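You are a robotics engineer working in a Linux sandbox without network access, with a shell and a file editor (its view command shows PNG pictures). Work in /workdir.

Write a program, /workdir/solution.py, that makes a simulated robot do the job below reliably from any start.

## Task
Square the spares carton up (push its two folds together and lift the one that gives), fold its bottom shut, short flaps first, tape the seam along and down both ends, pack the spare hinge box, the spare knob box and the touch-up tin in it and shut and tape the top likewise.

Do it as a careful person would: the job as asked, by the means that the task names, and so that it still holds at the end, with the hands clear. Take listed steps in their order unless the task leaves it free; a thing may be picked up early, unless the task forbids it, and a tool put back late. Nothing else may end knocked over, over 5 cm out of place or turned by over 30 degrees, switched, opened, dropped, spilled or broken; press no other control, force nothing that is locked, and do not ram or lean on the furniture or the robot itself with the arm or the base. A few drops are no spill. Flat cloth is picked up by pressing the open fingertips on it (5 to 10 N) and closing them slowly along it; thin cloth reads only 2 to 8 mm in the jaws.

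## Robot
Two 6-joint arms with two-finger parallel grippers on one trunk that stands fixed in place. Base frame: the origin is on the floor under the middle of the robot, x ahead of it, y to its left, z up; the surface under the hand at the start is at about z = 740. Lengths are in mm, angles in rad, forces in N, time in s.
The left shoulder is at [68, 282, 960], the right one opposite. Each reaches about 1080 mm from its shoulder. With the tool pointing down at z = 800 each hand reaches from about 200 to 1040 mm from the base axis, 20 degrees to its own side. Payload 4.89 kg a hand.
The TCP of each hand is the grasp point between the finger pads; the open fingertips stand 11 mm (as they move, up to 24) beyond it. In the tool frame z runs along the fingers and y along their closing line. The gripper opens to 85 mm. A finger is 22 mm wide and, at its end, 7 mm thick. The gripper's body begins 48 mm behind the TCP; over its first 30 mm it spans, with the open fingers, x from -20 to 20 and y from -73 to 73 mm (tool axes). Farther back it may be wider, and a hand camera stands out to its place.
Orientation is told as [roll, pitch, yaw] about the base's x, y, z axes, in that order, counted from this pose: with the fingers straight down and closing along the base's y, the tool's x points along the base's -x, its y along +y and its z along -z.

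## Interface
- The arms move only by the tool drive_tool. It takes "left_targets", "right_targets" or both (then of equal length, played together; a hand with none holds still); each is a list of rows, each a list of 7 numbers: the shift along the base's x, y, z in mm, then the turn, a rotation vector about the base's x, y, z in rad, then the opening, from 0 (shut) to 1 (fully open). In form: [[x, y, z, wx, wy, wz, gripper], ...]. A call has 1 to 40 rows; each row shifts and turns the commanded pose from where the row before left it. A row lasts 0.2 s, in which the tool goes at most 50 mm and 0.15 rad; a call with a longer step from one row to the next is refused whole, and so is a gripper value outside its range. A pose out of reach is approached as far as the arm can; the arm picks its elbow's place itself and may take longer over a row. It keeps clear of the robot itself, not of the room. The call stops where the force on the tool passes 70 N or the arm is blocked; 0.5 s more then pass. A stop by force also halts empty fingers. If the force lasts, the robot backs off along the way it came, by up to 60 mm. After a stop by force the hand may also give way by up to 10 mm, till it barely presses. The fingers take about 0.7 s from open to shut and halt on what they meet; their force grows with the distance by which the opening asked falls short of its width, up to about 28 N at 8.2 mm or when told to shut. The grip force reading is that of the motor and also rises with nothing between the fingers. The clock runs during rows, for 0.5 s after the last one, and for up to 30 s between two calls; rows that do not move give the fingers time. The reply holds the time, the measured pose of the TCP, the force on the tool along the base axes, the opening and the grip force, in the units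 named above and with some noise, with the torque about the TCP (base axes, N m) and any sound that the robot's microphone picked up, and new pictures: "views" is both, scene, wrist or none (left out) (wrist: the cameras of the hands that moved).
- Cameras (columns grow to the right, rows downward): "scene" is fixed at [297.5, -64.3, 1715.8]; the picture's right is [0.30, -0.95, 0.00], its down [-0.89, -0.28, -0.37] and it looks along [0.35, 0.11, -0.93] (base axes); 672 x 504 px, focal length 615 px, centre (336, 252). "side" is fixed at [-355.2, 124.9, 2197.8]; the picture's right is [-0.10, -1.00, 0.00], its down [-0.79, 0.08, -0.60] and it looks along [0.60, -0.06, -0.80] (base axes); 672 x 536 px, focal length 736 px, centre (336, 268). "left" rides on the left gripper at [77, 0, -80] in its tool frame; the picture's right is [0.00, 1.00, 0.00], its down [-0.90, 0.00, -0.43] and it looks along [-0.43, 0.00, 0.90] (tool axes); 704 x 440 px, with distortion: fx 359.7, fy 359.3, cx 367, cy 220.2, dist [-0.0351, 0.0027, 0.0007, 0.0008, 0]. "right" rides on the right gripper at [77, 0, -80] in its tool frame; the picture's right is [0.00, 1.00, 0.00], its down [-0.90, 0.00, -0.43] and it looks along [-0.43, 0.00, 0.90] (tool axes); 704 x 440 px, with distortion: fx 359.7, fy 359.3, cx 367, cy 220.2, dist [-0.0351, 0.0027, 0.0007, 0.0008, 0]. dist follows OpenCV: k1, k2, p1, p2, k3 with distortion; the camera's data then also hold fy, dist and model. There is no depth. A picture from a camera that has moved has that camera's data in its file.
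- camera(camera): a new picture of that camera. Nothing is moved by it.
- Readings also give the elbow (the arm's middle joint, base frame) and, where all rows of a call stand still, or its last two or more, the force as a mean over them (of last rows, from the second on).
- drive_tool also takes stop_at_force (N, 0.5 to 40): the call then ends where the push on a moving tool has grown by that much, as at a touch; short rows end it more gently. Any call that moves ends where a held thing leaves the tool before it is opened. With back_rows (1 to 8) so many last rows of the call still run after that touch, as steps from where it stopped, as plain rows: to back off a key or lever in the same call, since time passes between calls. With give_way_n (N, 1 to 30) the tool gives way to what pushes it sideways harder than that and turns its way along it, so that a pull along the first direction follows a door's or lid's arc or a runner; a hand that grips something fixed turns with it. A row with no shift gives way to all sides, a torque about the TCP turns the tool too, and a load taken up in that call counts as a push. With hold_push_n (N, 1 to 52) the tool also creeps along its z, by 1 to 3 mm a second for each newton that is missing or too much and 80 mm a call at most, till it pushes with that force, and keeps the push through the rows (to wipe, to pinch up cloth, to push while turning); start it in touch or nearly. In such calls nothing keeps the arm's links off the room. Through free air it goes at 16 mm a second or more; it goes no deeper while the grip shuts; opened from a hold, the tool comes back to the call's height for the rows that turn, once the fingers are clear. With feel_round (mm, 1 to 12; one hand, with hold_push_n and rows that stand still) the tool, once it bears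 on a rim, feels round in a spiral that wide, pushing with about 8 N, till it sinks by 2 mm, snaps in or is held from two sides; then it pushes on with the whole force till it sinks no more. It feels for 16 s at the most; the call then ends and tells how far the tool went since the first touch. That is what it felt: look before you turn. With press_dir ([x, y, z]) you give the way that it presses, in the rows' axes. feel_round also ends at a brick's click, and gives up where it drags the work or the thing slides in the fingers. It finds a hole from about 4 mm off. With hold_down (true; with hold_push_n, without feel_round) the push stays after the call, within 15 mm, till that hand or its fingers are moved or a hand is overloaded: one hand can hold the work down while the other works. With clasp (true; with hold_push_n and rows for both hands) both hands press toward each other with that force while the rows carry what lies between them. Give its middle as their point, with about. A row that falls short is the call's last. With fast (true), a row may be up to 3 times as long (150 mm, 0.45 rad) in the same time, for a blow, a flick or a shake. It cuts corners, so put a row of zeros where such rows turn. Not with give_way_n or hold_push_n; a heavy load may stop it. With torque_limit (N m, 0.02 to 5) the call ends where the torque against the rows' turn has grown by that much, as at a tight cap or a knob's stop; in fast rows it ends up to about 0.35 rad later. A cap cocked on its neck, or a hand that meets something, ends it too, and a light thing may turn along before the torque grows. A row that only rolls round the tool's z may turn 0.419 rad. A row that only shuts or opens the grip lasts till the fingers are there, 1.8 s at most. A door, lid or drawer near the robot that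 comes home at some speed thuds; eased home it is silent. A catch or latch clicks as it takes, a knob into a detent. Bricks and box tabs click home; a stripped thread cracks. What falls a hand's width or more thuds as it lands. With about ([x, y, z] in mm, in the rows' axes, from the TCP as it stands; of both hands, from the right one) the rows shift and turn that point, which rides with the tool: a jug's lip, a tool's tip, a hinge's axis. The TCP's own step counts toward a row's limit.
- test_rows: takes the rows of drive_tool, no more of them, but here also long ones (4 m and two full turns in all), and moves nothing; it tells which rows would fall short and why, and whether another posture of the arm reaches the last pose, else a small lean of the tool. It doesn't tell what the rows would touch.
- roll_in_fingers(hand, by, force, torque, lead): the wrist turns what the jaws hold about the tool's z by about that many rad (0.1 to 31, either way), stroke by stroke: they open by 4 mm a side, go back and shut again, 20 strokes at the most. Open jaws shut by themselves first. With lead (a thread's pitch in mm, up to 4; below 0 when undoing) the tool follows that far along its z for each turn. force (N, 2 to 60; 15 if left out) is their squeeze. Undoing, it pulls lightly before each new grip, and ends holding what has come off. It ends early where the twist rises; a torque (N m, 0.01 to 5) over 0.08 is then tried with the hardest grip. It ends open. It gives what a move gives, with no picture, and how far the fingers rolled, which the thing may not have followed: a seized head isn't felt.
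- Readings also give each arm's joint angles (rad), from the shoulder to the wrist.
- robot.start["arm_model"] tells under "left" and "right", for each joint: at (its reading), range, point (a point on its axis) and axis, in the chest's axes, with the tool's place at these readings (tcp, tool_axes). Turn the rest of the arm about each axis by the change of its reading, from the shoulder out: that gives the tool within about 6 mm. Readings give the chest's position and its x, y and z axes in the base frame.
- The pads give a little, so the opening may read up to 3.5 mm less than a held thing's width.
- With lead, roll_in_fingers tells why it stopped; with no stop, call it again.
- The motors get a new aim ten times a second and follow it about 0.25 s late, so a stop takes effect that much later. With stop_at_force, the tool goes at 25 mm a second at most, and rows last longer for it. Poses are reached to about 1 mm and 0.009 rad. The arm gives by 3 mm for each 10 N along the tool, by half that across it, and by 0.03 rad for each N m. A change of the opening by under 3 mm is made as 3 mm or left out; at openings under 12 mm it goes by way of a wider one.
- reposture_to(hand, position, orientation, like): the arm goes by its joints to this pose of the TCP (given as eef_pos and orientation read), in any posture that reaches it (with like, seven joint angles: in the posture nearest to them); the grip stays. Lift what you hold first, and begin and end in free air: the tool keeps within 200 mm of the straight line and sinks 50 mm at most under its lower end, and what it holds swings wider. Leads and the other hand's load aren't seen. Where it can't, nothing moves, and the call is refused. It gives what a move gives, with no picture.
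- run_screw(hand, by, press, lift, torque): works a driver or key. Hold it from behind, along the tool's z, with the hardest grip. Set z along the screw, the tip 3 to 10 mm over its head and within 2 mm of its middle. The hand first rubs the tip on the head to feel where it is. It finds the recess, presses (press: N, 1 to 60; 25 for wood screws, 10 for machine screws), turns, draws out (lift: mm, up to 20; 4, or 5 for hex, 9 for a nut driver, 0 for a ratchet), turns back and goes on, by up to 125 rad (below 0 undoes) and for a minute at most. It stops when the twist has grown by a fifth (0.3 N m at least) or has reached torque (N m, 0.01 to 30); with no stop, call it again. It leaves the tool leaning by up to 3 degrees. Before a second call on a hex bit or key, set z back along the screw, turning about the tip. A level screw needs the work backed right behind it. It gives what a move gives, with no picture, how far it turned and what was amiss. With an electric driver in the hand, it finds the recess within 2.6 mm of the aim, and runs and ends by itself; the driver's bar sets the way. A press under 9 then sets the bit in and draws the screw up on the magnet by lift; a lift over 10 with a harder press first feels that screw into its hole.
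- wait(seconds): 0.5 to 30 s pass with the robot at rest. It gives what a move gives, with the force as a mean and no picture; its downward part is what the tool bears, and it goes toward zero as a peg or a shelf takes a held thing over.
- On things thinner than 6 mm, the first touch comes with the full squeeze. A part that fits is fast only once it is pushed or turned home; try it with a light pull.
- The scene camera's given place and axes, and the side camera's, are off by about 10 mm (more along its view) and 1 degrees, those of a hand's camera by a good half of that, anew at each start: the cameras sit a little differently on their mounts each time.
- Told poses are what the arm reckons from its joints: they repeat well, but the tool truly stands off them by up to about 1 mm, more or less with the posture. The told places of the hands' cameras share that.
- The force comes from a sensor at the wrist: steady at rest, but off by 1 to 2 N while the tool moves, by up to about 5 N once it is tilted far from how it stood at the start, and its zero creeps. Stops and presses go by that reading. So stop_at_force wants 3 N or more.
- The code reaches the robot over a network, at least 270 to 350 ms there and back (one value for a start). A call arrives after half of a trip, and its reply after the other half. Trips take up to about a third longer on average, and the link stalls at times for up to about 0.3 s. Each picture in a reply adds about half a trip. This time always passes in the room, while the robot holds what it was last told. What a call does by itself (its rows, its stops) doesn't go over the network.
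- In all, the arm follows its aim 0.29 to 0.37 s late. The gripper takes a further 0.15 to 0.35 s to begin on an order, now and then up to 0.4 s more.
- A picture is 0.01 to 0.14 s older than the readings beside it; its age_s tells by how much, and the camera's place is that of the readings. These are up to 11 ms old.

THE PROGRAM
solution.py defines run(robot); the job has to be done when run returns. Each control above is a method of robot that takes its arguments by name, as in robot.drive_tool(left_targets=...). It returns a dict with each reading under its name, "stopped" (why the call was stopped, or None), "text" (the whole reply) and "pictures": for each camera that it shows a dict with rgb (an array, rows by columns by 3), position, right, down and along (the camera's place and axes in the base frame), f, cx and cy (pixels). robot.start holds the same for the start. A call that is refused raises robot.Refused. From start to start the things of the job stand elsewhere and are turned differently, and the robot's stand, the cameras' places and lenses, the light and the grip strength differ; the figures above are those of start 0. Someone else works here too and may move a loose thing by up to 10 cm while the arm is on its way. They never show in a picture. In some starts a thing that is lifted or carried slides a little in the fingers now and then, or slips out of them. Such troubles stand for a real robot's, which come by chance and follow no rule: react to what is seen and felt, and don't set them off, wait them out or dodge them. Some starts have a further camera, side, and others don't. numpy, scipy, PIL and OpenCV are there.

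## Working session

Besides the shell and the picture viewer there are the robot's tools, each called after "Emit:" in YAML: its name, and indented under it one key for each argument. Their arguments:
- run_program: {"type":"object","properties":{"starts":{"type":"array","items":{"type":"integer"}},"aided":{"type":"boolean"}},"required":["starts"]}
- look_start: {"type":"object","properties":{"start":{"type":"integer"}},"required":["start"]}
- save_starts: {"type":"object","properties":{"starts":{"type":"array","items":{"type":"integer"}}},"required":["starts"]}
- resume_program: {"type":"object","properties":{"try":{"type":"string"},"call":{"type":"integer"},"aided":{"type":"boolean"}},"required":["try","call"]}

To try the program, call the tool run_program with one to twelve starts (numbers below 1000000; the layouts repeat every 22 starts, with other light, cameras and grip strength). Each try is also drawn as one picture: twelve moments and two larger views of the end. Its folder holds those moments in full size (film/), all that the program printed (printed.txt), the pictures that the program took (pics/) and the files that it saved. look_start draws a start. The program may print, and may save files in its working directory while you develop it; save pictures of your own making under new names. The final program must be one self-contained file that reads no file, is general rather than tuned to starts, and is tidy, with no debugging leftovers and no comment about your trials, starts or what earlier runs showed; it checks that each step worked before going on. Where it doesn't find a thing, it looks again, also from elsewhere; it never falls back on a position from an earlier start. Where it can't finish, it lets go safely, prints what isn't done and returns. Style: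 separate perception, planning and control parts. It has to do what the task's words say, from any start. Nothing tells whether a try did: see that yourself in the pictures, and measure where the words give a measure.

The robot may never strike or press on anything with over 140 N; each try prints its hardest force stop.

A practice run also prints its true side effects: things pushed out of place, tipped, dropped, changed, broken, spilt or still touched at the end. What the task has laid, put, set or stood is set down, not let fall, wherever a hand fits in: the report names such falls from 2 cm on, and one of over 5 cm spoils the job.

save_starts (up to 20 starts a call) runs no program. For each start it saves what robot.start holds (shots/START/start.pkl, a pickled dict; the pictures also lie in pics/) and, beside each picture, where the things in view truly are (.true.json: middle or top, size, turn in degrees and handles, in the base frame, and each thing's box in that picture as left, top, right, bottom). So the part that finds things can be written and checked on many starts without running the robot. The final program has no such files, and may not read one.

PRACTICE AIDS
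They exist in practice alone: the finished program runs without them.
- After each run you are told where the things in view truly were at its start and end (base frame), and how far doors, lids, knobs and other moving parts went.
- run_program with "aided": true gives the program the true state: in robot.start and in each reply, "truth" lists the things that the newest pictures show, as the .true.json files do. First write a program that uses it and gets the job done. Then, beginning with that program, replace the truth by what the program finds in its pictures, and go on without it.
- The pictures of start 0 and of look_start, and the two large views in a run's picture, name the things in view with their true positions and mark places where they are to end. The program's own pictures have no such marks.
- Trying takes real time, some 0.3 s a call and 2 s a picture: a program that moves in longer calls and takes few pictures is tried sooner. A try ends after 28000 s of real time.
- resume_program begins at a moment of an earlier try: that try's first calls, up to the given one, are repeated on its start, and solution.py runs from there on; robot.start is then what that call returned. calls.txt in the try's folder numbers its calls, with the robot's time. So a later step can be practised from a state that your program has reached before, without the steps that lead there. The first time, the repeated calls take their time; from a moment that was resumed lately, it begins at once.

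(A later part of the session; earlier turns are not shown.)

```bash
cd /workdir; head -300 src/d_control.py
```

```text
# ======================================================================================
# Control: moving the arms
# ======================================================================================

class Slipped(Trouble):
    """A held thing left the fingers."""


class Arms:
    """Drives the hands through absolute poses and keeps the newest readings."""

    def __init__(self, robot):
        self.robot, self.reply = robot, robot.start
        self.aim = {hand: self.pose(hand) for hand in HANDS}
        self.blocks = {}  # what travel keeps clear of, by name
        self.loads = {}  # hand -> spheres round what it holds
        self.released_at = None  # where the last held thing left a hand
        self.heard = ""

    def pose(self, hand):
        R = Rotation.from_euler("xyz", self.reply[hand + "_orientation"]).as_matrix() @ TOOL_DOWN
        return Pose(np.array(self.reply[hand + "_eef_pos"], float), R, min(1.0, max(0.0, self.width(hand) / 85)))

    def width(self, hand):
        return float(self.reply[hand + "_width"])

    def force(self, hand):
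        return np.array(self.reply[hand + "_contact_force"], float)

    def holds(self, hand):
        """Whether something keeps the fingers from closing as far as they are told to."""
        return self.width(hand) > max(10.0, 85 * self.aim[hand].g + 1.5)

    def unload(self, hand):
        pose = self.pose(hand)
        self.released_at = pose.p + pose.R @ self.loads.pop(hand)[:, :3].mean(axis=0)

    def forget_aims(self, hands=HANDS):
        for hand in hands:
            self.aim[hand] = self.pose(hand).opened(self.aim[hand].g)

    def _steps(self, path, step, twist):
        """The path cut into steps that are short enough for one row each."""
        now, steps = {hand: self.aim[hand] for hand in path[0]}, []
        for poses in path:
            shifts = {hand: pose.p - now[hand].p for hand, pose in poses.items()}
            turns = {hand: turn_between(now[hand].R, pose.R) for hand, pose in poses.items()}
            count = max(1, *(math.ceil(np.linalg.norm(v) / step) for v in shifts.values()),
                        *(math.ceil(np.linalg.norm(v) / twist) for v in turns.values()))
            for k in range(1, count + 1):
                steps.append({hand: Pose(now[hand].p + shifts[hand] * k / count,
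                                         turn_by(turns[hand] * k / count) @ now[hand].R,
                                         now[hand].g if pose.g is None else pose.g) for hand, pose in poses.items()})
            now = steps[-1]
        return steps

    def _drive(self, steps, options):
        targets = {}
        for hand in steps[0]:
            poses = [self.aim[hand]] + [poses[hand] for poses in steps]
            targets[hand + "_targets"] = [
                [round(float(v), 6) for v in (*(b.p - a.p), *turn_between(a.R, b.R), b.g)]
                for a, b in zip(poses, poses[1:])]
        self.reply = self.robot.drive_tool(**targets, **options)
        self.heard += str(self.reply.get("heard") or "")
        self.aim.update(steps[-1])
        return self.reply["stopped"]

    def move(self, path, step=45.0, twist=0.14, settle=0, touch=None):
        """Goes in straight lines through one or more sets of poses {hand: pose}.

        settle adds rows at rest, over which the force is averaged. With touch, the move ends
        where the push has grown by that much; the result tells whether it did.
        """
        steps = self._steps(path if isinstance(path, list) else [path], step, twist)
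        steps += [steps[-1]] * settle
        options = {} if touch is None else {"stop_at_force": touch}
        while steps:
            stopped = self._drive(steps[:40], options)
            if stopped:
                self.forget_aims()
            for hand in list(self.loads):
                if not self.holds(hand) or (stopped and "left the tool" in stopped and f"({hand} hand)" in stopped):
                    self.unload(hand)
                    raise Slipped("a held thing left the fingers")
            if not stopped:
                steps = steps[40:]
                continue
            if "as much as was asked" in stopped:
                return True
            if "left the tool" not in stopped:
                raise Trouble(stopped)
            reached = np.argmin([sum(np.linalg.norm(pose.p - self.aim[hand].p) for hand, pose in poses.items())
                                 for poses in steps[:40]])
            steps = self._steps(steps[reached:], step, twist)
        for hand in HANDS:
            if np.linalg.norm(self.pose(hand).p - self.aim[hand].p) > 25:
                self.forget_aims([hand])
                raise Trouble(f"the {hand} hand fell short")
        return False

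    def shift(self, hand, by, **how):
        return self.move({hand: self.aim[hand].moved(by)}, **how)

    def grip(self, hand, g):
        self.move({hand: self.aim[hand].opened(g)}, settle=1)

    def way_to(self, goal):
        """A path through free air to the poses, round the known blocks."""
        openings = {hand: max(self.aim[hand].g, goal.get(hand, self.aim[hand]).g or 0.0) for hand in HANDS}
        return plan_travel(self.aim, goal, openings, self.blocks.values(), self.loads)

    def get_clear(self, *hands):
        """Lifts hands that are down in something straight out of it."""
        free = {hand: way_out(hand, self.aim[hand], self.blocks.values(), self.loads) for hand in hands}
        if any(pose is not self.aim[hand] for hand, pose in free.items()):
            trace("clear %s" % [round(pose.p[2] - self.aim[hand].p[2]) for hand, pose in free.items()], self)
            self.move(free, step=20)

    def travel(self, goal):
        self.get_clear(*goal)
        self.move(self.way_to(goal), step=30.0 if self.loads else 45.0, settle=2)
        self.forget_aims(goal)

    def carry(self, hand, *goals):
        """Takes a held thing through the hand's poses, by low and level ways where there are any."""
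        self.get_clear(hand)
        for goal in goals:
            if pose_clearance({hand: goal.opened(self.aim[hand].g)}, self.blocks.values(), self.loads) < -20:
                raise Trouble("there is no room where a held thing is to go")
            path = plan_carry(hand, self.aim, goal.opened(None), self.blocks.values(), self.loads)
            if path:
                self.move(path, step=30.0, settle=2 * (goal is goals[-1]))
            else:
                trace("no level way", self)
                self.travel({hand: goal.opened(None)})

    def lower(self, hand, pose, early):
        """Lowers a held thing until it lands near the hand's pose, or up to so many mm sooner; tells whether it did.

        A thing that has slid in the fingers lands early.
        """
        if self.move({hand: pose.moved(Z * early).opened(None)}, step=5, touch=6, settle=2):
            trace("met %.1f" % (self.pose(hand).p[2] - pose.p[2]), self)
            return False
        landed = self.move({hand: pose.moved(-Z * 10).opened(None)}, step=2, touch=3.5)
        trace("put %s %.1f" % (landed, self.pose(hand).p[2] - pose.p[2]), self)
        return landed

    def let_go(self, hand, g):
        self.unload(hand)
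        self.grip(hand, g)

    def rest(self, *hands):
        goal = {hand: rest_pose(hand) for hand in hands or HANDS}
        if any(np.linalg.norm(pose.p - self.aim[hand].p) > 10 for hand, pose in goal.items()):
            self.travel(goal)

    def draw_back(self):
        """Takes the empty hands out of whatever they are low over: back along the fingers, then up."""
        self.forget_aims()
        for hand in HANDS:
            pose = self.aim[hand]
            for height in (330, 260, 190):
                path = [pose.backed(20), pose.backed(20).at_height(TABLE_Z + height)]
                if pose.p[2] < TABLE_Z + height and hand not in self.loads and reaches(hand, *path, margin=0.05):
                    self.move([{hand: pose} for pose in path], step=20)
                    break

    def press_down(self, hand, pose, push):
        """Goes to the pose and on downward until the hand pushes with this force; tells how deep it got."""
        free = self.force(hand)
        self.move({hand: pose}, step=8, settle=2)
        for _ in range(8):
            missing = push - (self.force(hand)[2] - free[2])
            if missing < 1:
                break
            self.shift(hand, -Z * min(0.6 * missing, 3.0), settle=2)
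        return pose.p[2] - self.pose(hand).p[2]


# ======================================================================================
# Control: the carton
# ======================================================================================

def raised(poses, height):
    return {hand: pose.moved(Z * height) for hand, pose in poses.items()}


def feel_forces(arms):
    return {hand: arms.force(hand) for hand in HANDS}


def pinch_force(arms, site, free):
    """How hard the hands push toward each other along the carton."""
    return np.mean([sign * (arms.force(hand) - free[hand]) @ site.e1 for hand, sign in ENDS])


def come_in(arms, poses):
    """The last stretch toward a thing, on which nothing should be touched."""
    if arms.move(poses, step=10, touch=6, settle=2):
        raise Trouble("a hand met something on its way in")


def flank_folds(arms, flat, right_lean=rad(1)):
    arms.travel(fold_poses(flat, 12, 40, right_lean))
    come_in(arms, fold_poses(flat, 12, 0, right_lean))


def slide_flat(arms, flat, site):
    """Takes the flat carton between the hands by its two folds and slides it to the site."""
    leans = [rad(lean) for lean in range(1, -40, -4)
             if reaches("right", *(fold_poses(flat, 12, height, rad(lean))["right"] for height in (0, 40)), margin=0.3)]
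    if not leans:
        raise Trouble("the carton's far fold is out of reach")
    flank_folds(arms, flat, leans[0])
    arms.move(fold_poses(flat, -1, 0, leans[0]), step=4, settle=1)
    trace("pinch", arms)
    arms.move([fold_poses(flat.towards(site, k / 8), -1, 0, leans[0]) for k in range(1, 9)], step=15)
    arms.move([fold_poses(site, 10, 0, leans[0]), fold_poses(site, 10, 60, leans[0])], step=10)


def square_up(arms, site):
    """Pushes the folds together and lifts the one that gives, past square so that it stays near it."""
    flank_folds(arms, site)
    free, squeeze = feel_forces(arms), 1.0
    arms.move(fold_poses(site, -squeeze), step=3, settle=2)
    for lift in range(2, 16, 2):
        if pinch_force(arms, site, free) < 24:
            squeeze += 1.2
        poses = fold_poses(site, -squeeze)
        arms.move({"left": poses["left"], "right": poses["right"].moved(Z * lift)}, step=1, settle=2)
        trace("squeeze", arms)
    if pinch_force(arms, site, free) < 4:
        arms.move(fold_poses(site, 10, 14), step=5)
        raise Trouble("the folds were not between the hands")
    arms.move([opening_poses(site, 12, 3), opening_poses(site, 20, 1)]
              + [opening_poses(site, angle) for angle in range(30, 101, 10)], step=10)
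    trace("100", arms)
    left = arms.aim["left"]
    arms.move([{"left": left.moved(-site.e1 * 25 + Z * 8)}, {"left": left.moved(-site.e1 * 100 + Z * 100)}], step=25)
    arms.move([{"right": opening_poses(site, angle)["right"]} for angle in (110, 120, 130)], step=10, touch=12)
    trace("130", arms)
    arms.move([{"right": opening_poses(site, angle, ease=np.interp(angle, [50, 130], [6, 0]))["right"]}
               for angle in range(120, 39, -10)], step=15)
    arms.shift("right", site.e1 * 40 + Z * 60)


def clasp(arms, site, form, swing):
    """Clasps the carton by its end walls, which squares it; returns how far the hands are told to go into them."""
    gaps = (15.0, 15.0 + 1.2 * form.middle / math.tan(rad(form.skew)))
    arms.travel(clasp_poses(site, form.middle, swing, gaps, 40))
    come_in(arms, clasp_poses(site, form.middle, swing, gaps))
    free = feel_forces(arms)
    arms.move(clasp_poses(site, form.middle, swing, (6, 6)), step=10)
    for depth in np.arange(2.0, 8.0):
        arms.move(clasp_poses(site, form.middle, swing, (-depth, -depth)), step=3, settle=2)
        if pinch_force(arms, site, free) > 8:
            trace("clasp %g" % depth, arms)
            return depth
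    arms.move(clasp_poses(site, form.middle, swing, gaps), step=10)
    raise Trouble("the carton was not between the hands")


def set_carton_down(arms, site, height, swing, depth):
    arms.move(clasp_poses(site, height + 8, swing, (-depth, -depth)), step=10, settle=2)
    trace("over", arms)
    landed = arms.move(clasp_poses(site, height - 12, swing, (-depth, -depth)), step=2, touch=5)
    height = arms.pose("left").p[2] - clasp_poses(site, 0, swing)["left"].p[2]
    trace("down %s %.1f" % (landed, height), arms)
    arms.move(clasp_poses(site, height, swing, (15, 15)), step=4)
    arms.move(clasp_poses(site, height, swing, (15, 15), 70), step=25)


def quarter_turn(arms, start, site, before, after):
    """Rolls the carton away from the robot onto its next face, and sets it down at the site."""
    first, last = CLASP_SWING
    depth = clasp(arms, start, before, first)
    path = []
    for angle in np.linspace(0, math.pi / 2, 10):
        clear = before.middle * math.cos(angle) + after.middle * math.sin(angle) + 14
        path.append(clasp_poses(start.towards(site, angle / (math.pi / 2)), clear, first - angle, (-depth, -depth)))
    arms.move(path, step=18, twist=0.09)
    set_carton_down(arms, site, after.middle, last, depth)


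def carry_carton(arms, start, site, form):
    """Moves the carton to another site, just clear of the table."""
    depth = clasp(arms, start, form, CARRY_SWING)
    arms.move([clasp_poses(start.towards(site, k / 6), form.middle + 8, CARRY_SWING, (-depth, -depth))
               for k in range(7)], step=15, twist=0.07)
    set_carton_down(arms, site, form.middle, CARRY_SWING, depth)


def fold_short_flaps(arms, site, middle):
    """Bends both short flaps far in, so that they spring back only to about level."""
    arms.travel(raised(short_flap_poses(site, middle, 0, 14), 50))
    come_in(arms, short_flap_poses(site, middle, 0, 14))
    free = feel_forces(arms)
    angles = np.linspace(0, OVERBEND, 11)
```

```bash
cd /workdir; tail -n +301 src/d_control.py
```

```text
    path = [short_flap_poses(site, middle, angle) for angle in angles]
    arms.move(path, step=12, settle=2, touch=16)
    trace("short", arms, True)
    reached = angles[np.argmin([np.linalg.norm(poses["left"].p - arms.aim["left"].p) for poses in path])]
    felt = min(np.linalg.norm(arms.force(hand) - free[hand]) for hand in HANDS)
    back = np.linspace(reached, min(reached, 50), 6)
    arms.move([short_flap_poses(site, middle, angle, 3) for angle in back], step=15)
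    arms.move(raised(arms.aim, 80))
    trace("short off", arms, True)
    if felt < 1.5:
        raise Trouble("a short flap was not under its hand")


def fold_long_flaps(arms, site, middle):
    """Folds both long flaps at once, so that their pushes cancel."""
    arms.travel(raised(long_flap_poses(site, middle, 0, 14), 50))
    come_in(arms, long_flap_poses(site, middle, 0, 14))
    free = feel_forces(arms)
    arms.move([long_flap_poses(site, middle, angle) for angle in range(0, 91, 10)], step=8, settle=2)
    trace("long", arms, True)
    felt = max(np.linalg.norm(arms.force(hand) - free[hand]) for hand in HANDS)
    arms.move([long_flap_poses(site, middle, angle, 2) for angle in (75, 60, 45, 30)], step=15)
    arms.move(raised(arms.aim, 60))
    trace("long off", arms, True)
    if felt > 20:
        raise Trouble("the long flaps do not go down flat")


# ======================================================================================
# Control: the things to pack
# ======================================================================================

def grip_item(arms, item, place):
    """Grips an item from the hand's place over it."""
    grasp = item_grasp_pose(place, item)
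    arms.move({"left": grasp.moved(Z * 40)}, step=20)
    come_in(arms, {"left": grasp})
    arms.grip("left", (item.width - 5) / 85)
    trace("grip", arms)
    if abs(arms.width("left") - item.width + 1) > 3:
        arms.grip("left", item_opening(item))
        raise Trouble(f"the {item.name} is not between the fingers")


def put_item(arms, item, place):
    """Sets the held item down on the table and leaves the hand over it."""
    grasp = item_grasp_pose(place, item)
    arms.carry("left", grasp.moved(Z * CARRY_HEIGHT))
    if not arms.lower("left", grasp, 30):
        arms.shift("left", Z * 30, step=10)
        raise Trouble(f"the {item.name} did not come down on the table")
    arms.let_go("left", (item.width + 9) / 85)
    arms.move({"left": grasp.moved(Z * HOVER)}, step=25, settle=2)


def pack_item(arms, item, way_over, way_down):
    """Sets the held item down in the carton and leaves the hand a little over it."""
    arms.carry("left", *way_over)
    if arms.move({"left": way_down[0]}, step=5, touch=6) or not arms.lower("left", way_down[1], 30):
        way_up = [pose for pose in (way_down[0], way_over[-1]) if pose.p[2] > arms.aim["left"].p[2]]
        arms.move([{"left": pose} for pose in way_up], step=20)
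        raise Trouble(f"the {item.name} met something on its way into the carton")
    arms.let_go("left", (item.width + 9) / 85)
    arms.move({"left": way_down[0]}, step=20, settle=2)


def grip_fallen(arms, hand, rescue):
    """Grips a fallen thing, and tells how high to lift it."""
    above, _, grasp = rescue.way_in
    arms.travel({hand: above})
    met = arms.move([{hand: pose} for pose in rescue.way_in[1:]], step=10, touch=8)
    if not met or np.linalg.norm(arms.pose(hand).p - grasp.p) < 8:
        arms.grip(hand, 0.0 if hand == GUN.hand else (rescue.width - 6) / 85)
        trace("rescue grip %s %.1f" % (met, rescue.width), arms)
        if abs(arms.width(hand) - rescue.width) < 6:
            return max(above.p[2] - grasp.p[2] - 25, CARRY_HEIGHT)
        arms.grip(hand, grasp.g)
    arms.move([{hand: pose} for pose in rescue.way_in[1::-1] if pose.p[2] > arms.aim[hand].p[2]], step=15)
    raise Trouble("a fallen thing is not between the fingers")


def put_fallen(arms, hand, release):
    arms.carry(hand, release.moved(Z * 70))
    if not arms.lower(hand, release, 55):
        raise Trouble("a fallen thing did not come down on the table")
    arms.let_go(hand, release.g)
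    arms.move({hand: arms.aim[hand].backed(BACK_OFF[hand] + 15)}, step=10)
    arms.draw_back()


def drag_fallen(arms, hand, above, first, last):
    """Presses the fingertips on a fallen thing and slides it along."""
    arms.travel({hand: above})
    found = (not arms.move({hand: first.moved(Z * 15)}, step=10, touch=6, settle=2)
             and arms.move({hand: first.moved(-Z * 12)}, step=2, touch=3.5))
    if found:
        arms.press_down(hand, arms.aim[hand], 7)
        trace("pressed %.1f" % (arms.aim[hand].p[2] - first.p[2]), arms)
        arms.shift(hand, last.p - first.p, step=5, touch=14, settle=2)
        trace("dragged %.1f" % np.linalg.norm(arms.aim[hand].p - last.p), arms)
    arms.move({hand: arms.aim[hand].at_height(above.p[2])}, step=20)
    if not found:
        raise Trouble("a fallen thing is not under the fingers")


def put_anywhere(arms, hand):
    """Lowers a held thing onto whatever is under it, and lets go."""
    arms.move({hand: arms.aim[hand].at_height(TABLE_Z + 20)}, step=5, touch=4)
    arms.let_go(hand, min(1.0, (arms.width(hand) + 14) / 85))
    arms.draw_back()


# ======================================================================================
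# Control: the tape gun
# ======================================================================================

def grip_handle(arms, grasp):
    """Grips the tape gun from the hand's place over it."""
    come_in(arms, [{"right": grasp.backed(45)}, {"right": grasp}])
    arms.grip("right", 0.0)
    trace("gun", arms)
    if abs(arms.width("right") - HANDLE_WIDTH) > 4:
        arms.grip("right", GUN_OPENING)
        raise Trouble("the tape gun's handle is not between the fingers")


def leave_handle(arms):
    arms.grip("right", GUN_OPENING)
    arms.move({"right": arms.aim["right"].backed(90)}, step=20)


def drag_gun(arms, gun):
    """Slides the tape gun, held by the end of its handle, to within reach of the working grip; tells where to."""
    site = gun_rest(gun, 20)
    arms.move({"right": gun_drag_pose(site) or arms.aim["right"]}, step=8, twist=0.05, settle=1)
    leave_handle(arms)
    return site


def put_gun(arms, gun):
    grasp = gun_grasp_pose(gun)
    arms.carry("right", grasp.moved(Z * GUN_CARRY))
    if not arms.lower("right", grasp, GUN_CARRY - 5):
        arms.shift("right", Z * 40, step=10)
        raise Trouble("the tape gun did not come down on the table")
    if arms.aim["right"].p[2] > grasp.p[2] + 8:  # it hangs askew, and swings level as the hand goes on down
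        arms.move({"right": grasp}, step=4, touch=15)
    arms.unload("right")
    leave_handle(arms)


def lay_gun_down(arms, gun):
    """Turns a tape gun that sits askew in the fingers level, with its nose always just over the table, and lets go."""
    grasp = gun_grasp_pose(gun)
    above = grasp.moved(Z * GUN_CARRY)
    for poses in arms.way_to({"right": above})[::-4][::-1]:
        arms.move({"right": arms.aim["right"].at_height(above.p[2])}, step=5, touch=4)
        trace("nose %.0f" % (arms.aim["right"].p[2] - TABLE_Z), arms)
        arms.shift("right", Z * 12, step=6)
        arms.move({"right": poses["right"].at_height(arms.aim["right"].p[2])}, step=20, twist=0.1)
    arms.move({"right": grasp}, step=4, touch=15)
    trace("laid %.0f" % (arms.aim["right"].p[2] - grasp.p[2]), arms)
    arms.unload("right")
    leave_handle(arms)


ROLLING_PUSH = 5.8


class Roller:
    """Keeps the tape gun's roller pressed on the carton, station by station."""

    def __init__(self, arms, site, free):
        self.arms, self.site = arms, site
        self.free = free  # the force readings in free air at the last and at the first tilt
        self.offset = np.zeros(2)  # what the felt forces have added to the stations' places
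        self.station = None

    def go(self, station):
        self.station = station
        pose = taping_pose(self.site, *(station.place + self.offset), station.tilt)
        self.arms.move({"right": pose}, step=5, twist=0.07, settle=2)

    def force(self):
        """The carton's force on the roller, along the carton and upward."""
        share = (self.station.tilt - TILT_LAST) / (TILT_FIRST - TILT_LAST)
        return ((self.arms.force("right") - self.free[0] * (1 - share) - self.free[1] * share) @ self.site.R)[[0, 2]]

    def push(self):
        return float(self.force() @ self.station.normal)

    def press(self, push):
        """Moves in or out at this station until the roller pushes with about this force; on an edge, only out."""
        normal = self.station.normal
        on_edge = abs(normal[0] * normal[1]) > 0.1
        for _ in range(18):
            excess = self.push() - push
            if normal[0] < -0.5 and self.force()[1] > 5 + push * normal[1]:  # still hangs on the top's edge
                self.offset = self.offset + (-3, 0)
            elif on_edge and excess < 1.5:
                return
            else:
                self.offset = self.offset + normal * np.clip(0.8 * excess, -2.5, 3.0)
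                if abs(excess) < 1.5:
                    return
            self.go(self.station)
            if self.offset @ normal < -32:
                break
        if self.push() < 2.5 and not on_edge:
            raise Trouble("the tape gun's roller does not meet the carton")

    def roll(self, stations, push=ROLLING_PUSH):
        """Rolls through the stations; a stretch on which the push was lost is gone over again."""
        for station in stations:
            before = self.station
            self.go(station)
            lost = self.push() < 3 and station.normal @ before.normal > 0.99
            note_roll(self)
            self.press(push)
            if lost:
                self.go(before)
                self.go(station)


def start_tape(roller, leg):
    """Presses the tape's end on the wall and rolls upward, harder each time, until the tape is heard to unwind."""
    for push in (6.5, 7.5, 8.5):
        roller.arms.heard = ""
        roller.go(leg[0])
        roller.press(push)
        roller.roll(leg[1:], push)
        if "rip" in roller.arms.heard:
            return
    raise Trouble("the tape does not stick")


def cut_tape(roller, station):
    """Rolls back to where the blade reaches the wall, and tips the gun onto it until the tape is heard to part."""
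    roller.go(station)
    roller.arms.heard = ""
    for tilt in np.arange(TILT_LAST + 3, 16, 3):
        roller.go(roller.station._replace(tilt=tilt))
        note_roll(roller)
        if "snap" in roller.arms.heard:
            break
        if roller.push() > 8:
            roller.press(6.0)
    trace("cut %g %s" % (roller.station.tilt, roller.arms.heard), roller.arms)


def hold_seam(arms, site, middle):
    """Presses both long flaps shut with the left hand."""
    arms.travel({"left": seam_hold_pose(site, middle, 85)})
    sunk = arms.press_down("left", seam_hold_pose(site, middle, -6), 17)
    trace("seam held %.1f" % sunk, arms, True)
    if abs(sunk) > 10:
        raise Trouble("the flaps are not under the left hand")


def raise_gun(arms, poses):
    """Turns the tape gun upright through these poses, and tells the force that is read in each."""
    free = []
    for pose in poses:
        arms.travel({"right": pose})
        free.append(arms.force("right"))
    return free


def tape_seam(arms, site, middle, free):
    """Lays one strip from the right end wall over the held seam and down the left one, and cuts it."""
    top = middle + HALF_SHUT
    first, second, corner, leg = seam_stations(top)
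    come_in(arms, {"right": taping_pose(site, first[0].place[0] + 33, first[0].place[1], TILT_FIRST)})
    roller = Roller(arms, site, free)
    try:
        roller.offset[:] = 12, -3
        start_tape(roller, first[:4])
        roller.roll(first[4:])
        trace("top", arms, True)
        arms.shift("left", Z * 30, step=10)
        arms.move({"left": side_hold_pose(site, middle, 30)}, step=20, twist=0.1, settle=2)
        arms.press_down("left", side_hold_pose(site, middle), 14)
        trace("side held", arms, True)
        roller.offset[0] = 0
        roller.roll(second)
        level = roller.offset[1] + ROLLING_PUSH  # the gun gives by about 1 mm for each newton
        roller.roll(corner)
        roller.offset[1] = level
        roller.roll(leg)
        cut_tape(roller, leg[-1]._replace(place=leg[-1].place + (0, 16)))
    finally:
        if roller.station and "right" in arms.loads:
            along, height = roller.station.place + roller.station.normal * 25
            arms.move({"right": taping_pose(site, along, height + 5, roller.station.tilt)}, step=15)
            arms.move({"left": arms.aim["left"].moved(Z * 30).backed(60)}, step=15)
            arms.shift("right", Z * (top + 65 - height), step=15)
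```

```bash
cd /workdir; head -300 src/e_job.py
```

```text
# ======================================================================================
# The job: looking round
# ======================================================================================

class Scout:
    """Takes the cameras to where they are needed, and keeps track of where things are."""

    def __init__(self, arms, eyes):
        self.arms, self.eyes = arms, eyes
        self.table = None
        self.places = {}  # thing -> site at which it was last seen or left
        self.lost = {}  # thing -> point near which it lies in an unknown pose, or None
        self.packed = set()
        self.carton_form, self.carton_forms = None, ()  # as it was last seen, and as it might have been then
        self.carton_look = None  # the last look at the opened carton, and the arms' reply at that time

    def note(self, thing, site, foot=0.0):
        self.places[thing] = site
        self.arms.blocks[thing] = thing_block(thing, flat_pose(thing, site, foot))
        self.lost.pop(thing, None)

    def note_packed(self, item, *place):
        self.note(item, *place or packing_place(self.places[CARTON], item))
        self.packed.add(item)

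    def forget(self, thing):
        self.places.pop(thing, None)
        self.arms.blocks.pop(thing, None)
        self.packed.discard(thing)

    def lose(self, thing, point):
        """Notes that a thing lies somehow near a point, and that the items put away there may have been knocked."""
        self.forget(thing)
        knocked = {item: self.places[item].origin for item in ITEMS[::-1]
                   if item in self.places and self.places[item].distance(Site(point, 0)) < 200
                   and (self.carton_form is UPRIGHT_OPEN or item not in self.packed)}
        self.lost = {thing: point} | knocked | self.lost | {thing: point}

    def over_carton(self, point, margin=0.0):
        block = self.arms.blocks.get(CARTON)
        return bool(block) and (np.abs((point - block.middle) @ block.R) < block.half + margin)[:2].all()

    def in_carton(self, point, margin=0.0):
        return self.carton_form is UPRIGHT_OPEN and self.over_carton(point, margin)

    def blocks_but(self, *things):
        return [block for name, block in self.arms.blocks.items() if name not in (*things, "table")]

    def boards_but(self, thing):
        """The same blocks, but with the opened carton as separate walls and flaps."""
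        if not self.carton_form:
            return self.blocks_but(thing)
        return self.blocks_but(thing, CARTON) + carton_boards(self.places[CARTON], self.carton_form)

    def set_table(self, table):
        self.table = table
        self.arms.blocks.update(furniture(table), table=table_block(table))

    def look_down(self, hand, *how):
        """A view from over a point, with the other hand out of the way; the arguments are those of overhead_poses."""
        self.arms.rest(other_hand(hand))
        self.arms.travel({hand: first_free(hand, overhead_poses(hand, *how), self.arms.blocks.values())})
        return self.eyes.view(hand)

    def lookout_views(self, hand):
        """Views from above of one part of the table after another."""
        for along, back in LOOKOUTS[hand]:
            yield self.look_down(hand, self.table.at(along, back), 440, self.table.e2)

    def oblique_views(self, hand):
        for pose in calibration_poses(hand, self.table):
            if pose_clearance({hand: pose}, self.arms.blocks.values()) >= 20:
                self.arms.travel({hand: pose})
                yield self.eyes.view(hand)

    def views_all_round(self):
        """The lookouts' views, and oblique ones."""
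        overhead, oblique = [], []
        for hand in HANDS:
            overhead += self.lookout_views(hand)
            oblique += self.oblique_views(hand)
        return overhead, oblique

    def find_table(self):
        """The table's near corner, roughly, from the first two cameras that agree on it."""
        def views():
            yield self.eyes.view("scene")
            yield self.look_down("left", AHEAD.at(60, 60), 500, -X)
            self.arms.rest()
            yield from (self.eyes.view(camera) for camera in self.eyes.fixed_cameras[1:])
            yield self.look_down("right", AHEAD.at(160, 0), 500, Y)

        seen = []
        for view in views():
            sighting = locate([view], TABLE_SHAPE, AHEAD, 250, rad(12))
            trace_table(sighting)
            if sighting.score >= TABLE_SHAPE.enough:
                if any(sighting.site.is_near(other, 60, 4) for other in seen):
                    return sighting.site
                seen.append(sighting.site)
        raise Trouble("the table's corner was not found")

    def survey(self):
        """Finds the table, calibrates the hands' cameras, and notes roughly where everything lies."""
        self.arms.move({hand: pose.moved(Z * max(0, 1150 - pose.p[2])) for hand, pose in self.arms.aim.items()})
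        self.arms.rest()
        self.set_table(self.find_table())
        corner = self.look_down("left", self.table.at(60, 60), 500, -X)
        overhead, oblique = self.views_all_round()
        corner, *views = self.eyes.calibrate([corner] + overhead + oblique)
        table, score = locate([corner], TABLE_SHAPE, self.table, 40, rad(3))
        trace_table(Sighting(table, score))
        if score < TABLE_SHAPE.enough:
            raise Trouble("the table's corner is not where it seemed to be")
        self.set_table(table)
        leaflet, score = locate(views, LEAFLET_SHAPE, table.shifted(450, 480), (80, 60), rad(10))
        trace_leaflet(leaflet, score)
        if score >= LEAFLET_SHAPE.enough:
            self.arms.blocks.update(leaflet_blocks(leaflet, (6, 8)))
        for thing in (*ITEMS, GUN, CARTON):
            sighting = max((search(view, thing, self.table) for view in views[:len(overhead)]),
                           key=lambda sighting: sighting.score)
            trace_seen("survey", thing, sighting)
            if sighting.score >= FAINT * SHAPES[thing].enough:
                self.note(thing, sighting.site)
        for thing in BODIES.keys() - self.places.keys():
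            self.lost[thing] = self.rough_place(thing, views)

    def rough_place(self, thing, views):
        """Where on the whole table a thing seems to lie, in whatever pose; or None."""
        pose, score = BodyFit(thing, views, self.boards_but(thing)).find(self.table.at(400, 300), 700)
        trace_body("rough", thing, pose, score)
        return pose.p if score >= BODY_SEEN / 2 else None

    def views_round(self, thing, point):
        """Views of a point from four sides; into the carton they are steep enough to show its floor."""
        frame, (height, along, across) = self.table, (430, 170, 130) if thing is GUN else (290, 230, 200)
        if self.in_carton(point):
            frame, (height, along, across) = self.places[CARTON], (max(height, 320), 160, 85)
        views = []
        for aside in (frame.e1 * along, frame.e2 * across, -frame.e1 * along, -frame.e2 * across):
            with contextlib.suppress(Trouble):
                views.append(self.look_down(thing.hand, point, height, frame.e2, aside))
        return views

    def fit_near(self, thing, point):
        """The pose of a thing that best fits the views from round a point, and its score."""
        views = self.views_round(thing, point)
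        pose, score = BodyFit(thing, views, self.boards_but(thing)).find(point, 300)
        if score < BODY_SEEN and thing is TIN and self.in_carton(point):  # there only its lid may show
            for view in views:
                lid = locate([view], SHAPES[TIN].lifted(BOARD), self.places[CARTON], (100, 65), 0)
                if lid.score >= max(score, SHAPES[TIN].enough):
                    pose, score = flat_pose(TIN, lid.site, BOARD), lid.score
        return pose, score

    def inspect(self, thing):
        """The pose of a lost thing, looked for near where it was lost and then everywhere."""
        def focus(point, margin=0.0):
            return self.places[CARTON].at(0, 0, 20) if self.in_carton(point, margin) else point

        def guesses(point):
            if point is not None:
                point = Site(point, 0).at(0, 0, 20)
                yield focus(point, 60)
                yield point
            point = self.rough_place(thing, sum(self.views_all_round(), []))
            if point is not None:
                yield focus(point)

        for point in guesses(self.lost[thing]):
            for _ in range(3):
                pose, score = self.fit_near(thing, point)
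                trace_body("inspect", thing, pose, score)
                if score < BODY_SEEN / 2:
                    break
                if score >= BODY_SEEN and np.linalg.norm(focus(pose.p) - point) < 70:
                    self.arms.blocks[thing], self.lost[thing] = thing_block(thing, pose), pose.p
                    return pose
                point = focus(pose.p)
        raise Trouble(f"the {thing.name} was not found")

    def guesses(self, thing):
        """Where a thing may be: where it was last, then wherever it seems to be from one lookout after another."""
        if thing in self.places:
            yield self.places[thing]
        self.forget(thing)
        for view in itertools.chain(*map(self.lookout_views, HANDS[::-1] if thing is GUN else HANDS)):
            sighting = search(view, thing, self.table)
            trace_seen("lookout", thing, sighting)
            if sighting.score >= FAINT * SHAPES[thing].enough:
                yield sighting.site

    def approach(self, thing, hover):
        """Takes the hand to the pose hover(site) at a thing and looks, until the thing is where the hand expects it.

        hover gives None for a site that is out of reach.
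        """
        hand, last = thing.hand, self.places.get(thing)
        self.arms.rest(other_hand(hand))
        for site in self.guesses(thing):
            for _ in range(4):
                self.note(thing, site)
                pose = hover(site)
                if pose is None or pose_clearance({hand: pose}, self.blocks_but(thing)) < TIGHT:
                    break
                self.arms.travel({hand: pose})
                site = self.look_closely(thing, site)
                wanted = site and hover(site)
                if wanted is None:
                    break
                if np.linalg.norm(wanted.p - pose.p) < 15 and np.linalg.norm(turn_between(pose.R, wanted.R)) < 0.15:
                    return site
        self.forget(thing)
        if thing in BODIES:
            self.lost[thing] = last and last.origin
        raise Trouble(f"the {thing.name} was not found lying flat and free")

    def look_closely(self, thing, near):
        """The site of a thing that lies flat under its hand's camera, or None."""
        site, score = sighting = locate([self.eyes.view(thing.hand)], SHAPES[thing], near, 110, SWINGS[thing])
        trace_seen("close", thing, sighting)
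        if score < SHAPES[thing].enough:
            return None
        self.note(thing, site)
        return site

    def sees_packed(self, item):
        """Whether the left hand's camera, from over the item's place in the carton, shows it standing there."""
        place, foot = packing_place(self.places[CARTON], item)
        site, score = sighting = locate([self.eyes.view("left")], SHAPES[item].lifted(foot), place, 30, SWINGS[item])
        trace_seen("packed", item, sighting)
        seen = score >= FAINT * SHAPES[item].enough
        return seen and is_packed(item, flat_pose(item, site, foot), self.places[CARTON])

    def gun_sits_well(self):
        """Whether the tape gun is in the right hand as it was gripped."""
        return roller_shift(self.eyes.view("right"), self.arms.pose("right"), GUN_GRIP) < 16

    def observe_carton(self, forms, hands=HANDS):
        """Looks at the opened carton from its ends: the form that it has of those given, its site, and the views."""
        if self.carton_look and self.carton_look[0] is self.arms.reply and self.carton_look[1][0] in forms:
            return self.carton_look[1]
        site, tallest = self.places[CARTON], max(forms, key=lambda form: form.top)
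        for higher in (0, 90, 0):
            self.arms.blocks[CARTON] = carton_block(site, tallest)
            blocks = self.arms.blocks.values()
            self.arms.travel({hand: first_free(hand, end_view_poses(hand, site, tallest, higher), blocks)
                              for hand in hands})
            views = [self.eyes.view(hand) for hand in hands]
            form, sighting = locate_carton(views, forms, site)
            trace_carton(views, forms, site, form, sighting)
            if sighting.score >= CARTON_SEEN:
                expected, site = site, sighting.site
                self.places[CARTON], self.arms.blocks[CARTON] = site, carton_block(site, form)
                self.carton_form, self.carton_forms = form, forms
                if site.is_near(expected, 35, 10):
                    self.carton_look = self.arms.reply, (form, site, views)
                    return form, site, views
        raise Trouble("the carton is not as it should be at this step")


# ======================================================================================
# The job: its steps
# ======================================================================================

ATTEMPTS = 5


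class Job:
    """Each step first looks how far things have got, so that it can be begun again after trouble."""

    def __init__(self, robot):
        self.arms = Arms(robot)
        self.scout = Scout(self.arms, Eyes(robot))
        self.turning_site = self.taping_site = None
        self.held = None  # the thing in a hand
        self.gun_home = None
        self.gun_left_at = None  # where it was last seen at home; None while it is away
        self.staging = None  # the poses by which it was last turned upright
        self.carton_opened = False

    def steps(self):
        yield "look round", self.look_round
        for count in range(len(ITEMS)):
            yield "clear the working space", lambda count=count: self.park_items(count + 1)
        yield "square the carton up", self.square_carton
        yield "stand it bottom up", lambda: self.roll_carton(TUBES, UPTURNED_OPEN)
        yield "fold its bottom shut", lambda: self.fold_flaps(UPTURNED_OPEN, UPTURNED_FOLDED)
        yield "tape its bottom", lambda: self.tape(UPTURNED_FOLDED, UPTURNED_SHUT)
        yield "turn it over", lambda: self.roll_carton((UPTURNED_SHUT,), ON_ITS_SIDE)
        yield "turn it over", lambda: self.roll_carton((ON_ITS_SIDE,), UPRIGHT_OPEN)
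        for count, item in enumerate(ITEMS):
            yield f"pack the {item.name}", lambda count=count: self.pack_items(ITEMS[:count + 1])
        yield "fold its top shut", lambda: self.fold_flaps(UPRIGHT_OPEN, UPRIGHT_FOLDED)
        yield "tape its top", lambda: self.tape(UPRIGHT_FOLDED, UPRIGHT_SHUT)
        yield "take the hands clear", self.arms.rest

    def look_round(self):
        self.scout.survey()
```

```bash
cd /workdir; tail -n +301 src/e_job.py; cat dev/final.py; cat dev/g1.py
```

```text
        self.turning_site, self.taping_site = choose_sites(self.scout.table)

    def grasp_for(self, item, site):
        return choose_grasp(item, site, self.scout.blocks_but(item), self.arms.aim["left"])

    def lift(self, thing, pose, height):
        """Lifts the gripped thing, whose middle has this pose."""
        self.held, hand = thing, thing.hand
        self.arms.loads[hand] = thing_balls(thing, self.arms.aim[hand].inverse().then(pose))
        self.scout.forget(thing)
        self.arms.shift(hand, Z * height, step=20)

    def take(self, item):
        def hover(site):
            return item_grasp_pose(self.grasp_for(item, site)[0], item, HOVER).opened(item_opening(item))

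        place, _ = self.grasp_for(item, self.scout.approach(item, hover))
        try:
            grip_item(self.arms, item, place)
        except Trouble:
            self.scout.lose(item, place.origin)
            raise
        self.lift(item, flat_pose(item, place), CARRY_HEIGHT)

    def park_held_item(self):
        item, table = self.held, self.scout.table
        place = parking_place(table, item, self.scout.blocks_but(item))
        if not in_lane(table, self.arms.aim["left"].p):
            self.arms.carry("left", item_grasp_pose(table.shifted(PARKING_LANE, LANE_END, math.pi), item, CARRY_HEIGHT))
        put_item(self.arms, item, place)
        if not self.scout.look_closely(item, place):
            raise Trouble(f"the {item.name} does not stand where it was put")
        self.held = None

    def park_items(self, count):
        """Moves items out of the working space until so many are parked: those first that the hand has room to take."""
        places, table = self.scout.places, self.scout.table
        for _ in ITEMS:
            waiting = {item: places[item] for item in ITEMS if not is_parked(table, places[item])}
            if len(ITEMS) - len(waiting) >= count:
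                return
            self.take(max(waiting, key=lambda item: min(self.grasp_for(item, places[item])[1], 5)
                          - overpasses(table, item, waiting)))
            self.park_held_item()

    def square_carton(self):
        def hover(site):
            return first_free("left", overhead_poses("left", site.at(CARTON.middle, 0), 440, -site.e1),
                              self.arms.blocks.values())

        if self.carton_opened:
            try:
                return self.scout.observe_carton(TUBES)
            except Trouble:
                self.carton_opened, self.scout.carton_form = False, None
        for _ in range(4):
            flat = self.scout.approach(CARTON, hover)
            if flat.is_near(self.turning_site, 12, 3):
                self.carton_opened = True
                square_up(self.arms, flat)
                return self.scout.observe_carton(TUBES)
            slide_flat(self.arms, flat, self.turning_site)
            self.scout.note(CARTON, self.turning_site)
        raise Trouble("the flat carton does not slide to its place")

    def bring_carton(self, forms, goal):
        """Looks at the carton and carries it to the goal if it is not there; returns its form and site."""
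        for _ in range(3):
            form, site, _ = self.scout.observe_carton(forms)
            if site.is_near(goal, 20, 4) or form in TUBES:
                return form, site
            carry_carton(self.arms, site, goal, form)
            self.scout.places[CARTON] = goal
        raise Trouble("the carton does not stay at its place")

    def roll_carton(self, before, after):
        form, site = self.bring_carton((*before, after), self.turning_site)
        if form is not after:
            quarter_turn(self.arms, site, self.turning_site, form, after)
            self.scout.places[CARTON] = self.turning_site
            if self.scout.observe_carton((form, after))[0] is not after:
                raise Trouble("the carton did not turn with the hands")

    def fold_flaps(self, before, after):
        form, site = self.bring_carton((before, after), self.taping_site)
        if form is before:
            fold_short_flaps(self.arms, site, form.middle)
            fold_long_flaps(self.arms, site, form.middle)
            if self.scout.observe_carton((before, after))[0] is not after:
                raise Trouble("the flaps are still open")

    def pack_items(self, items):
        for item in items:
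            if item not in self.scout.packed:
                _, site = self.bring_carton((UPRIGHT_OPEN,), self.taping_site)
                self.take(item)
                pack_item(self.arms, item, *packing_way(self.scout.table, site, item, self.arms.aim["left"]))
                if not self.scout.sees_packed(item):
                    raise Trouble(f"the {item.name} is not seen at its place in the carton")
                self.held = None
                self.scout.note_packed(item)

    def take_gun(self):
        """Lifts the tape gun in the working grip."""
        def hover(site):
            grasp = gun_grasp_pose(site) if can_grasp(gun_grasp_pose(site)) else gun_drag_pose(site)
            return grasp and grasp.backed(60).moved(Z * 70).opened(GUN_OPENING)

        for _ in range(3):
            gun = self.scout.approach(GUN, hover)
            if self.gun_home is None or (self.gun_left_at and not gun.is_near(self.gun_left_at, 25, 15)):
                self.gun_home = self.gun_left_at = gun  # where it was found, or where someone else has put it
            within_reach = can_grasp(gun_grasp_pose(gun))
            grip_handle(self.arms, gun_grasp_pose(gun) if within_reach else gun_drag_pose(gun))
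            self.gun_left_at = None
            if within_reach:
                self.lift(GUN, flat_pose(GUN, gun), GUN_CARRY)
                return
            self.scout.note(GUN, drag_gun(self.arms, gun))
        raise Trouble("the tape gun stays out of reach")

    def note_gun(self, site):
        if self.gun_home and site.is_near(self.gun_home, 38, 22):
            self.gun_left_at = site

    def check_gun(self):
        if not self.scout.gun_sits_well():
            raise Slipped("the tape gun has slid in the fingers")

    def return_gun(self):
        upright, rest = not holds_gun_level(self.arms.aim["right"]), gun_rest(self.gun_home)
        if upright:
            self.arms.carry("right", self.staging[1])
        if not self.scout.gun_sits_well():
            lay_gun_down(self.arms, Site(self.scout.table.at(*GUN_SPARE_PLACE), rest.yaw))
            raise Slipped("the tape gun has to be taken anew")
        if upright:
            self.arms.travel({"right": self.staging[0]})
        put_gun(self.arms, rest)
        site = self.scout.look_closely(GUN, rest)
        if site:
            self.held = None
            self.note_gun(site)
        if not self.gun_left_at:
            raise Trouble("the tape gun does not lie at its place")

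    def bare_parts(self, before, after):
        """The names of the parts of the seam that are still to be taped."""
        self.bring_carton((before, after), self.taping_site)
        form, site, views = self.scout.observe_carton((before, after))
        return bare_stretches(views, site, form.middle) if form is after else ["the flaps"]

    def tape(self, before, after):
        if self.bare_parts(before, after):
            self.take_gun()
            _, site, _ = self.scout.observe_carton((before, after), ["left"])
            if not site.is_near(self.taping_site, 25, 5):
                raise Trouble("the carton has left its place")
            self.staging = staging_poses(self.scout.table, site, after.top)
            hold_seam(self.arms, site, after.middle)
            self.arms.carry("right", self.staging[0])
            self.check_gun()
            free = raise_gun(self.arms, self.staging[1:])
            self.check_gun()
            tape_seam(self.arms, site, after.middle, free)
            self.arms.blocks[CARTON] = carton_block(site, after)
            self.return_gun()
            bare = self.bare_parts(before, after)
            if bare:
                raise Trouble("the tape is missing on " + " and ".join(bare))
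        elif not self.gun_left_at:
            self.take_gun()
            self.return_gun()

    def set_right(self, thing, pose):
        """Notes where a lost thing lies if it can stay so; else moves it to a better place or pose."""
        scout, site = self.scout, site_under(pose)
        inside = thing in ITEMS and scout.in_carton(pose.p)
        if inside and is_packed(thing, pose, scout.places[CARTON]):
            if thing is KNOB_BOX:  # it could not lie there without the other box under it
                scout.note_packed(HINGE_BOX)
            scout.note_packed(thing)
            return
        flat = (angle_between(pose.R[:, 2], Z) < rad(8) and foot_height(thing, pose) < 6
                and not scout.over_carton(pose.p))
        blocks, boards = scout.blocks_but(thing), scout.boards_but(thing)
        if not (flat and can_take(thing, site, blocks)) and self.move_fallen(thing, pose, blocks, boards):
            return
        if flat:
            scout.note(thing, site)
            if thing is GUN:
                self.note_gun(site)
        elif inside:
            scout.note_packed(thing, site, foot_height(thing, pose))
        else:
            raise Trouble(f"the {thing.name} lies where the hand cannot take it")

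    def move_fallen(self, thing, pose, blocks, boards):
        """Lifts a fallen thing into a better pose, or else slides it to a better place; tells whether it could."""
        near = gun_rest(self.gun_home) if thing is GUN and self.gun_home else site_under(pose)
        spots = spare_spots(thing, self.scout.table, near, blocks)
        rescue = plan_rescue(thing, pose, spots, blocks, boards)
        trace_rescue(thing, pose, None, rescue)
        if rescue:
            self.lift(thing, pose, grip_fallen(self.arms, thing.hand, rescue))
            put_fallen(self.arms, thing.hand, rescue.release)
            self.held, self.scout.lost[thing] = None, self.arms.released_at
            return True
        way = plan_drag(thing, pose, self.scout.table, blocks, boards)
        trace_drag(thing, way)
        if way:
            drag_fallen(self.arms, thing.hand, *way)
            self.scout.lost[thing] = way[-1].p
        return bool(way)

    def recover(self):
        """Finds the lost things, and sees to it that they lie where and how the steps can take them."""
        if self.scout.lost and self.scout.carton_form:
            with contextlib.suppress(Trouble):
                self.scout.observe_carton(self.scout.carton_forms, ["left"])
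        for _ in range(10):
            if not self.scout.lost:
                return
            thing = next(iter(self.scout.lost))
            self.set_right(thing, self.scout.inspect(thing))
        raise Trouble("a fallen thing does not stay as it is put")

    def tidy_up(self, in_its_place):
        """After trouble: takes the hands out of the work and sets down what they hold, in its place or anywhere."""
        self.arms.draw_back()
        if self.arms.loads:
            if not in_its_place or self.held in self.scout.lost:
                put_anywhere(self.arms, self.held.hand)
            elif self.held is GUN:
                self.return_gun()
            else:
                self.park_held_item()
        if self.held:
            self.scout.lose(self.held, self.arms.released_at)
            self.held = None

    def attempt(self, name, step):
        """Tells whether a step got done within a few attempts."""
        attempts = ATTEMPTS
        while attempts > 0:
            try:
                self.recover()
                step()
                return True
            except (Trouble, self.arms.robot.Refused) as trouble:
                print(f"Trouble in the step '{name}': {trouble}.")
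                attempts -= 0.3 if isinstance(trouble, Slipped) else 1.0  # a slip says little about the next attempt
            for in_its_place in (True, False, False):
                try:
                    self.tidy_up(in_its_place)
                    break
                except (Trouble, self.arms.robot.Refused) as trouble:
                    print(f"Trouble in letting go: {trouble}.")
            else:
                return False
        return False

    def give_up(self):
        """Leaves the hands empty and clear, as far as that can be done."""
        with contextlib.suppress(Trouble, self.arms.robot.Refused):
            self.tidy_up(in_its_place=False)
            self.arms.rest()


def run(robot):
    job = Job(robot)
    steps = list(job.steps())
    for index, (name, step) in enumerate(steps):
        if not job.attempt(name, step):
            job.give_up()
            print("Not done: " + ", ".join(dict.fromkeys(name for name, _ in steps[index:-1] or steps[-1:])) + ".")
            return
    print("The carton is packed, shut and taped.")
import re
s=''.join(open(f'/workdir/src/{n}.py').read() for n in 'a_geometry b_perception c_planning d_control e_job'.split())
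s=''.join(l for l in s.splitlines(True) if not re.match(r'\s*(trace\w*|note_roll)\(',l))
s=s.replace('site, score = sighting = ','site, score = ')
s=re.sub(r'\n+(# ={80,}\n#.*\n# ={80,}\n)',lambda m:'\n\n\n'+m.group(1),s).replace('import Rotation\n\n\n#','import Rotation\n\n#')
open('/workdir/solution.py','w').write(s.rstrip()+'\n'); compile(s,'s','exec')
PEEK=False
```

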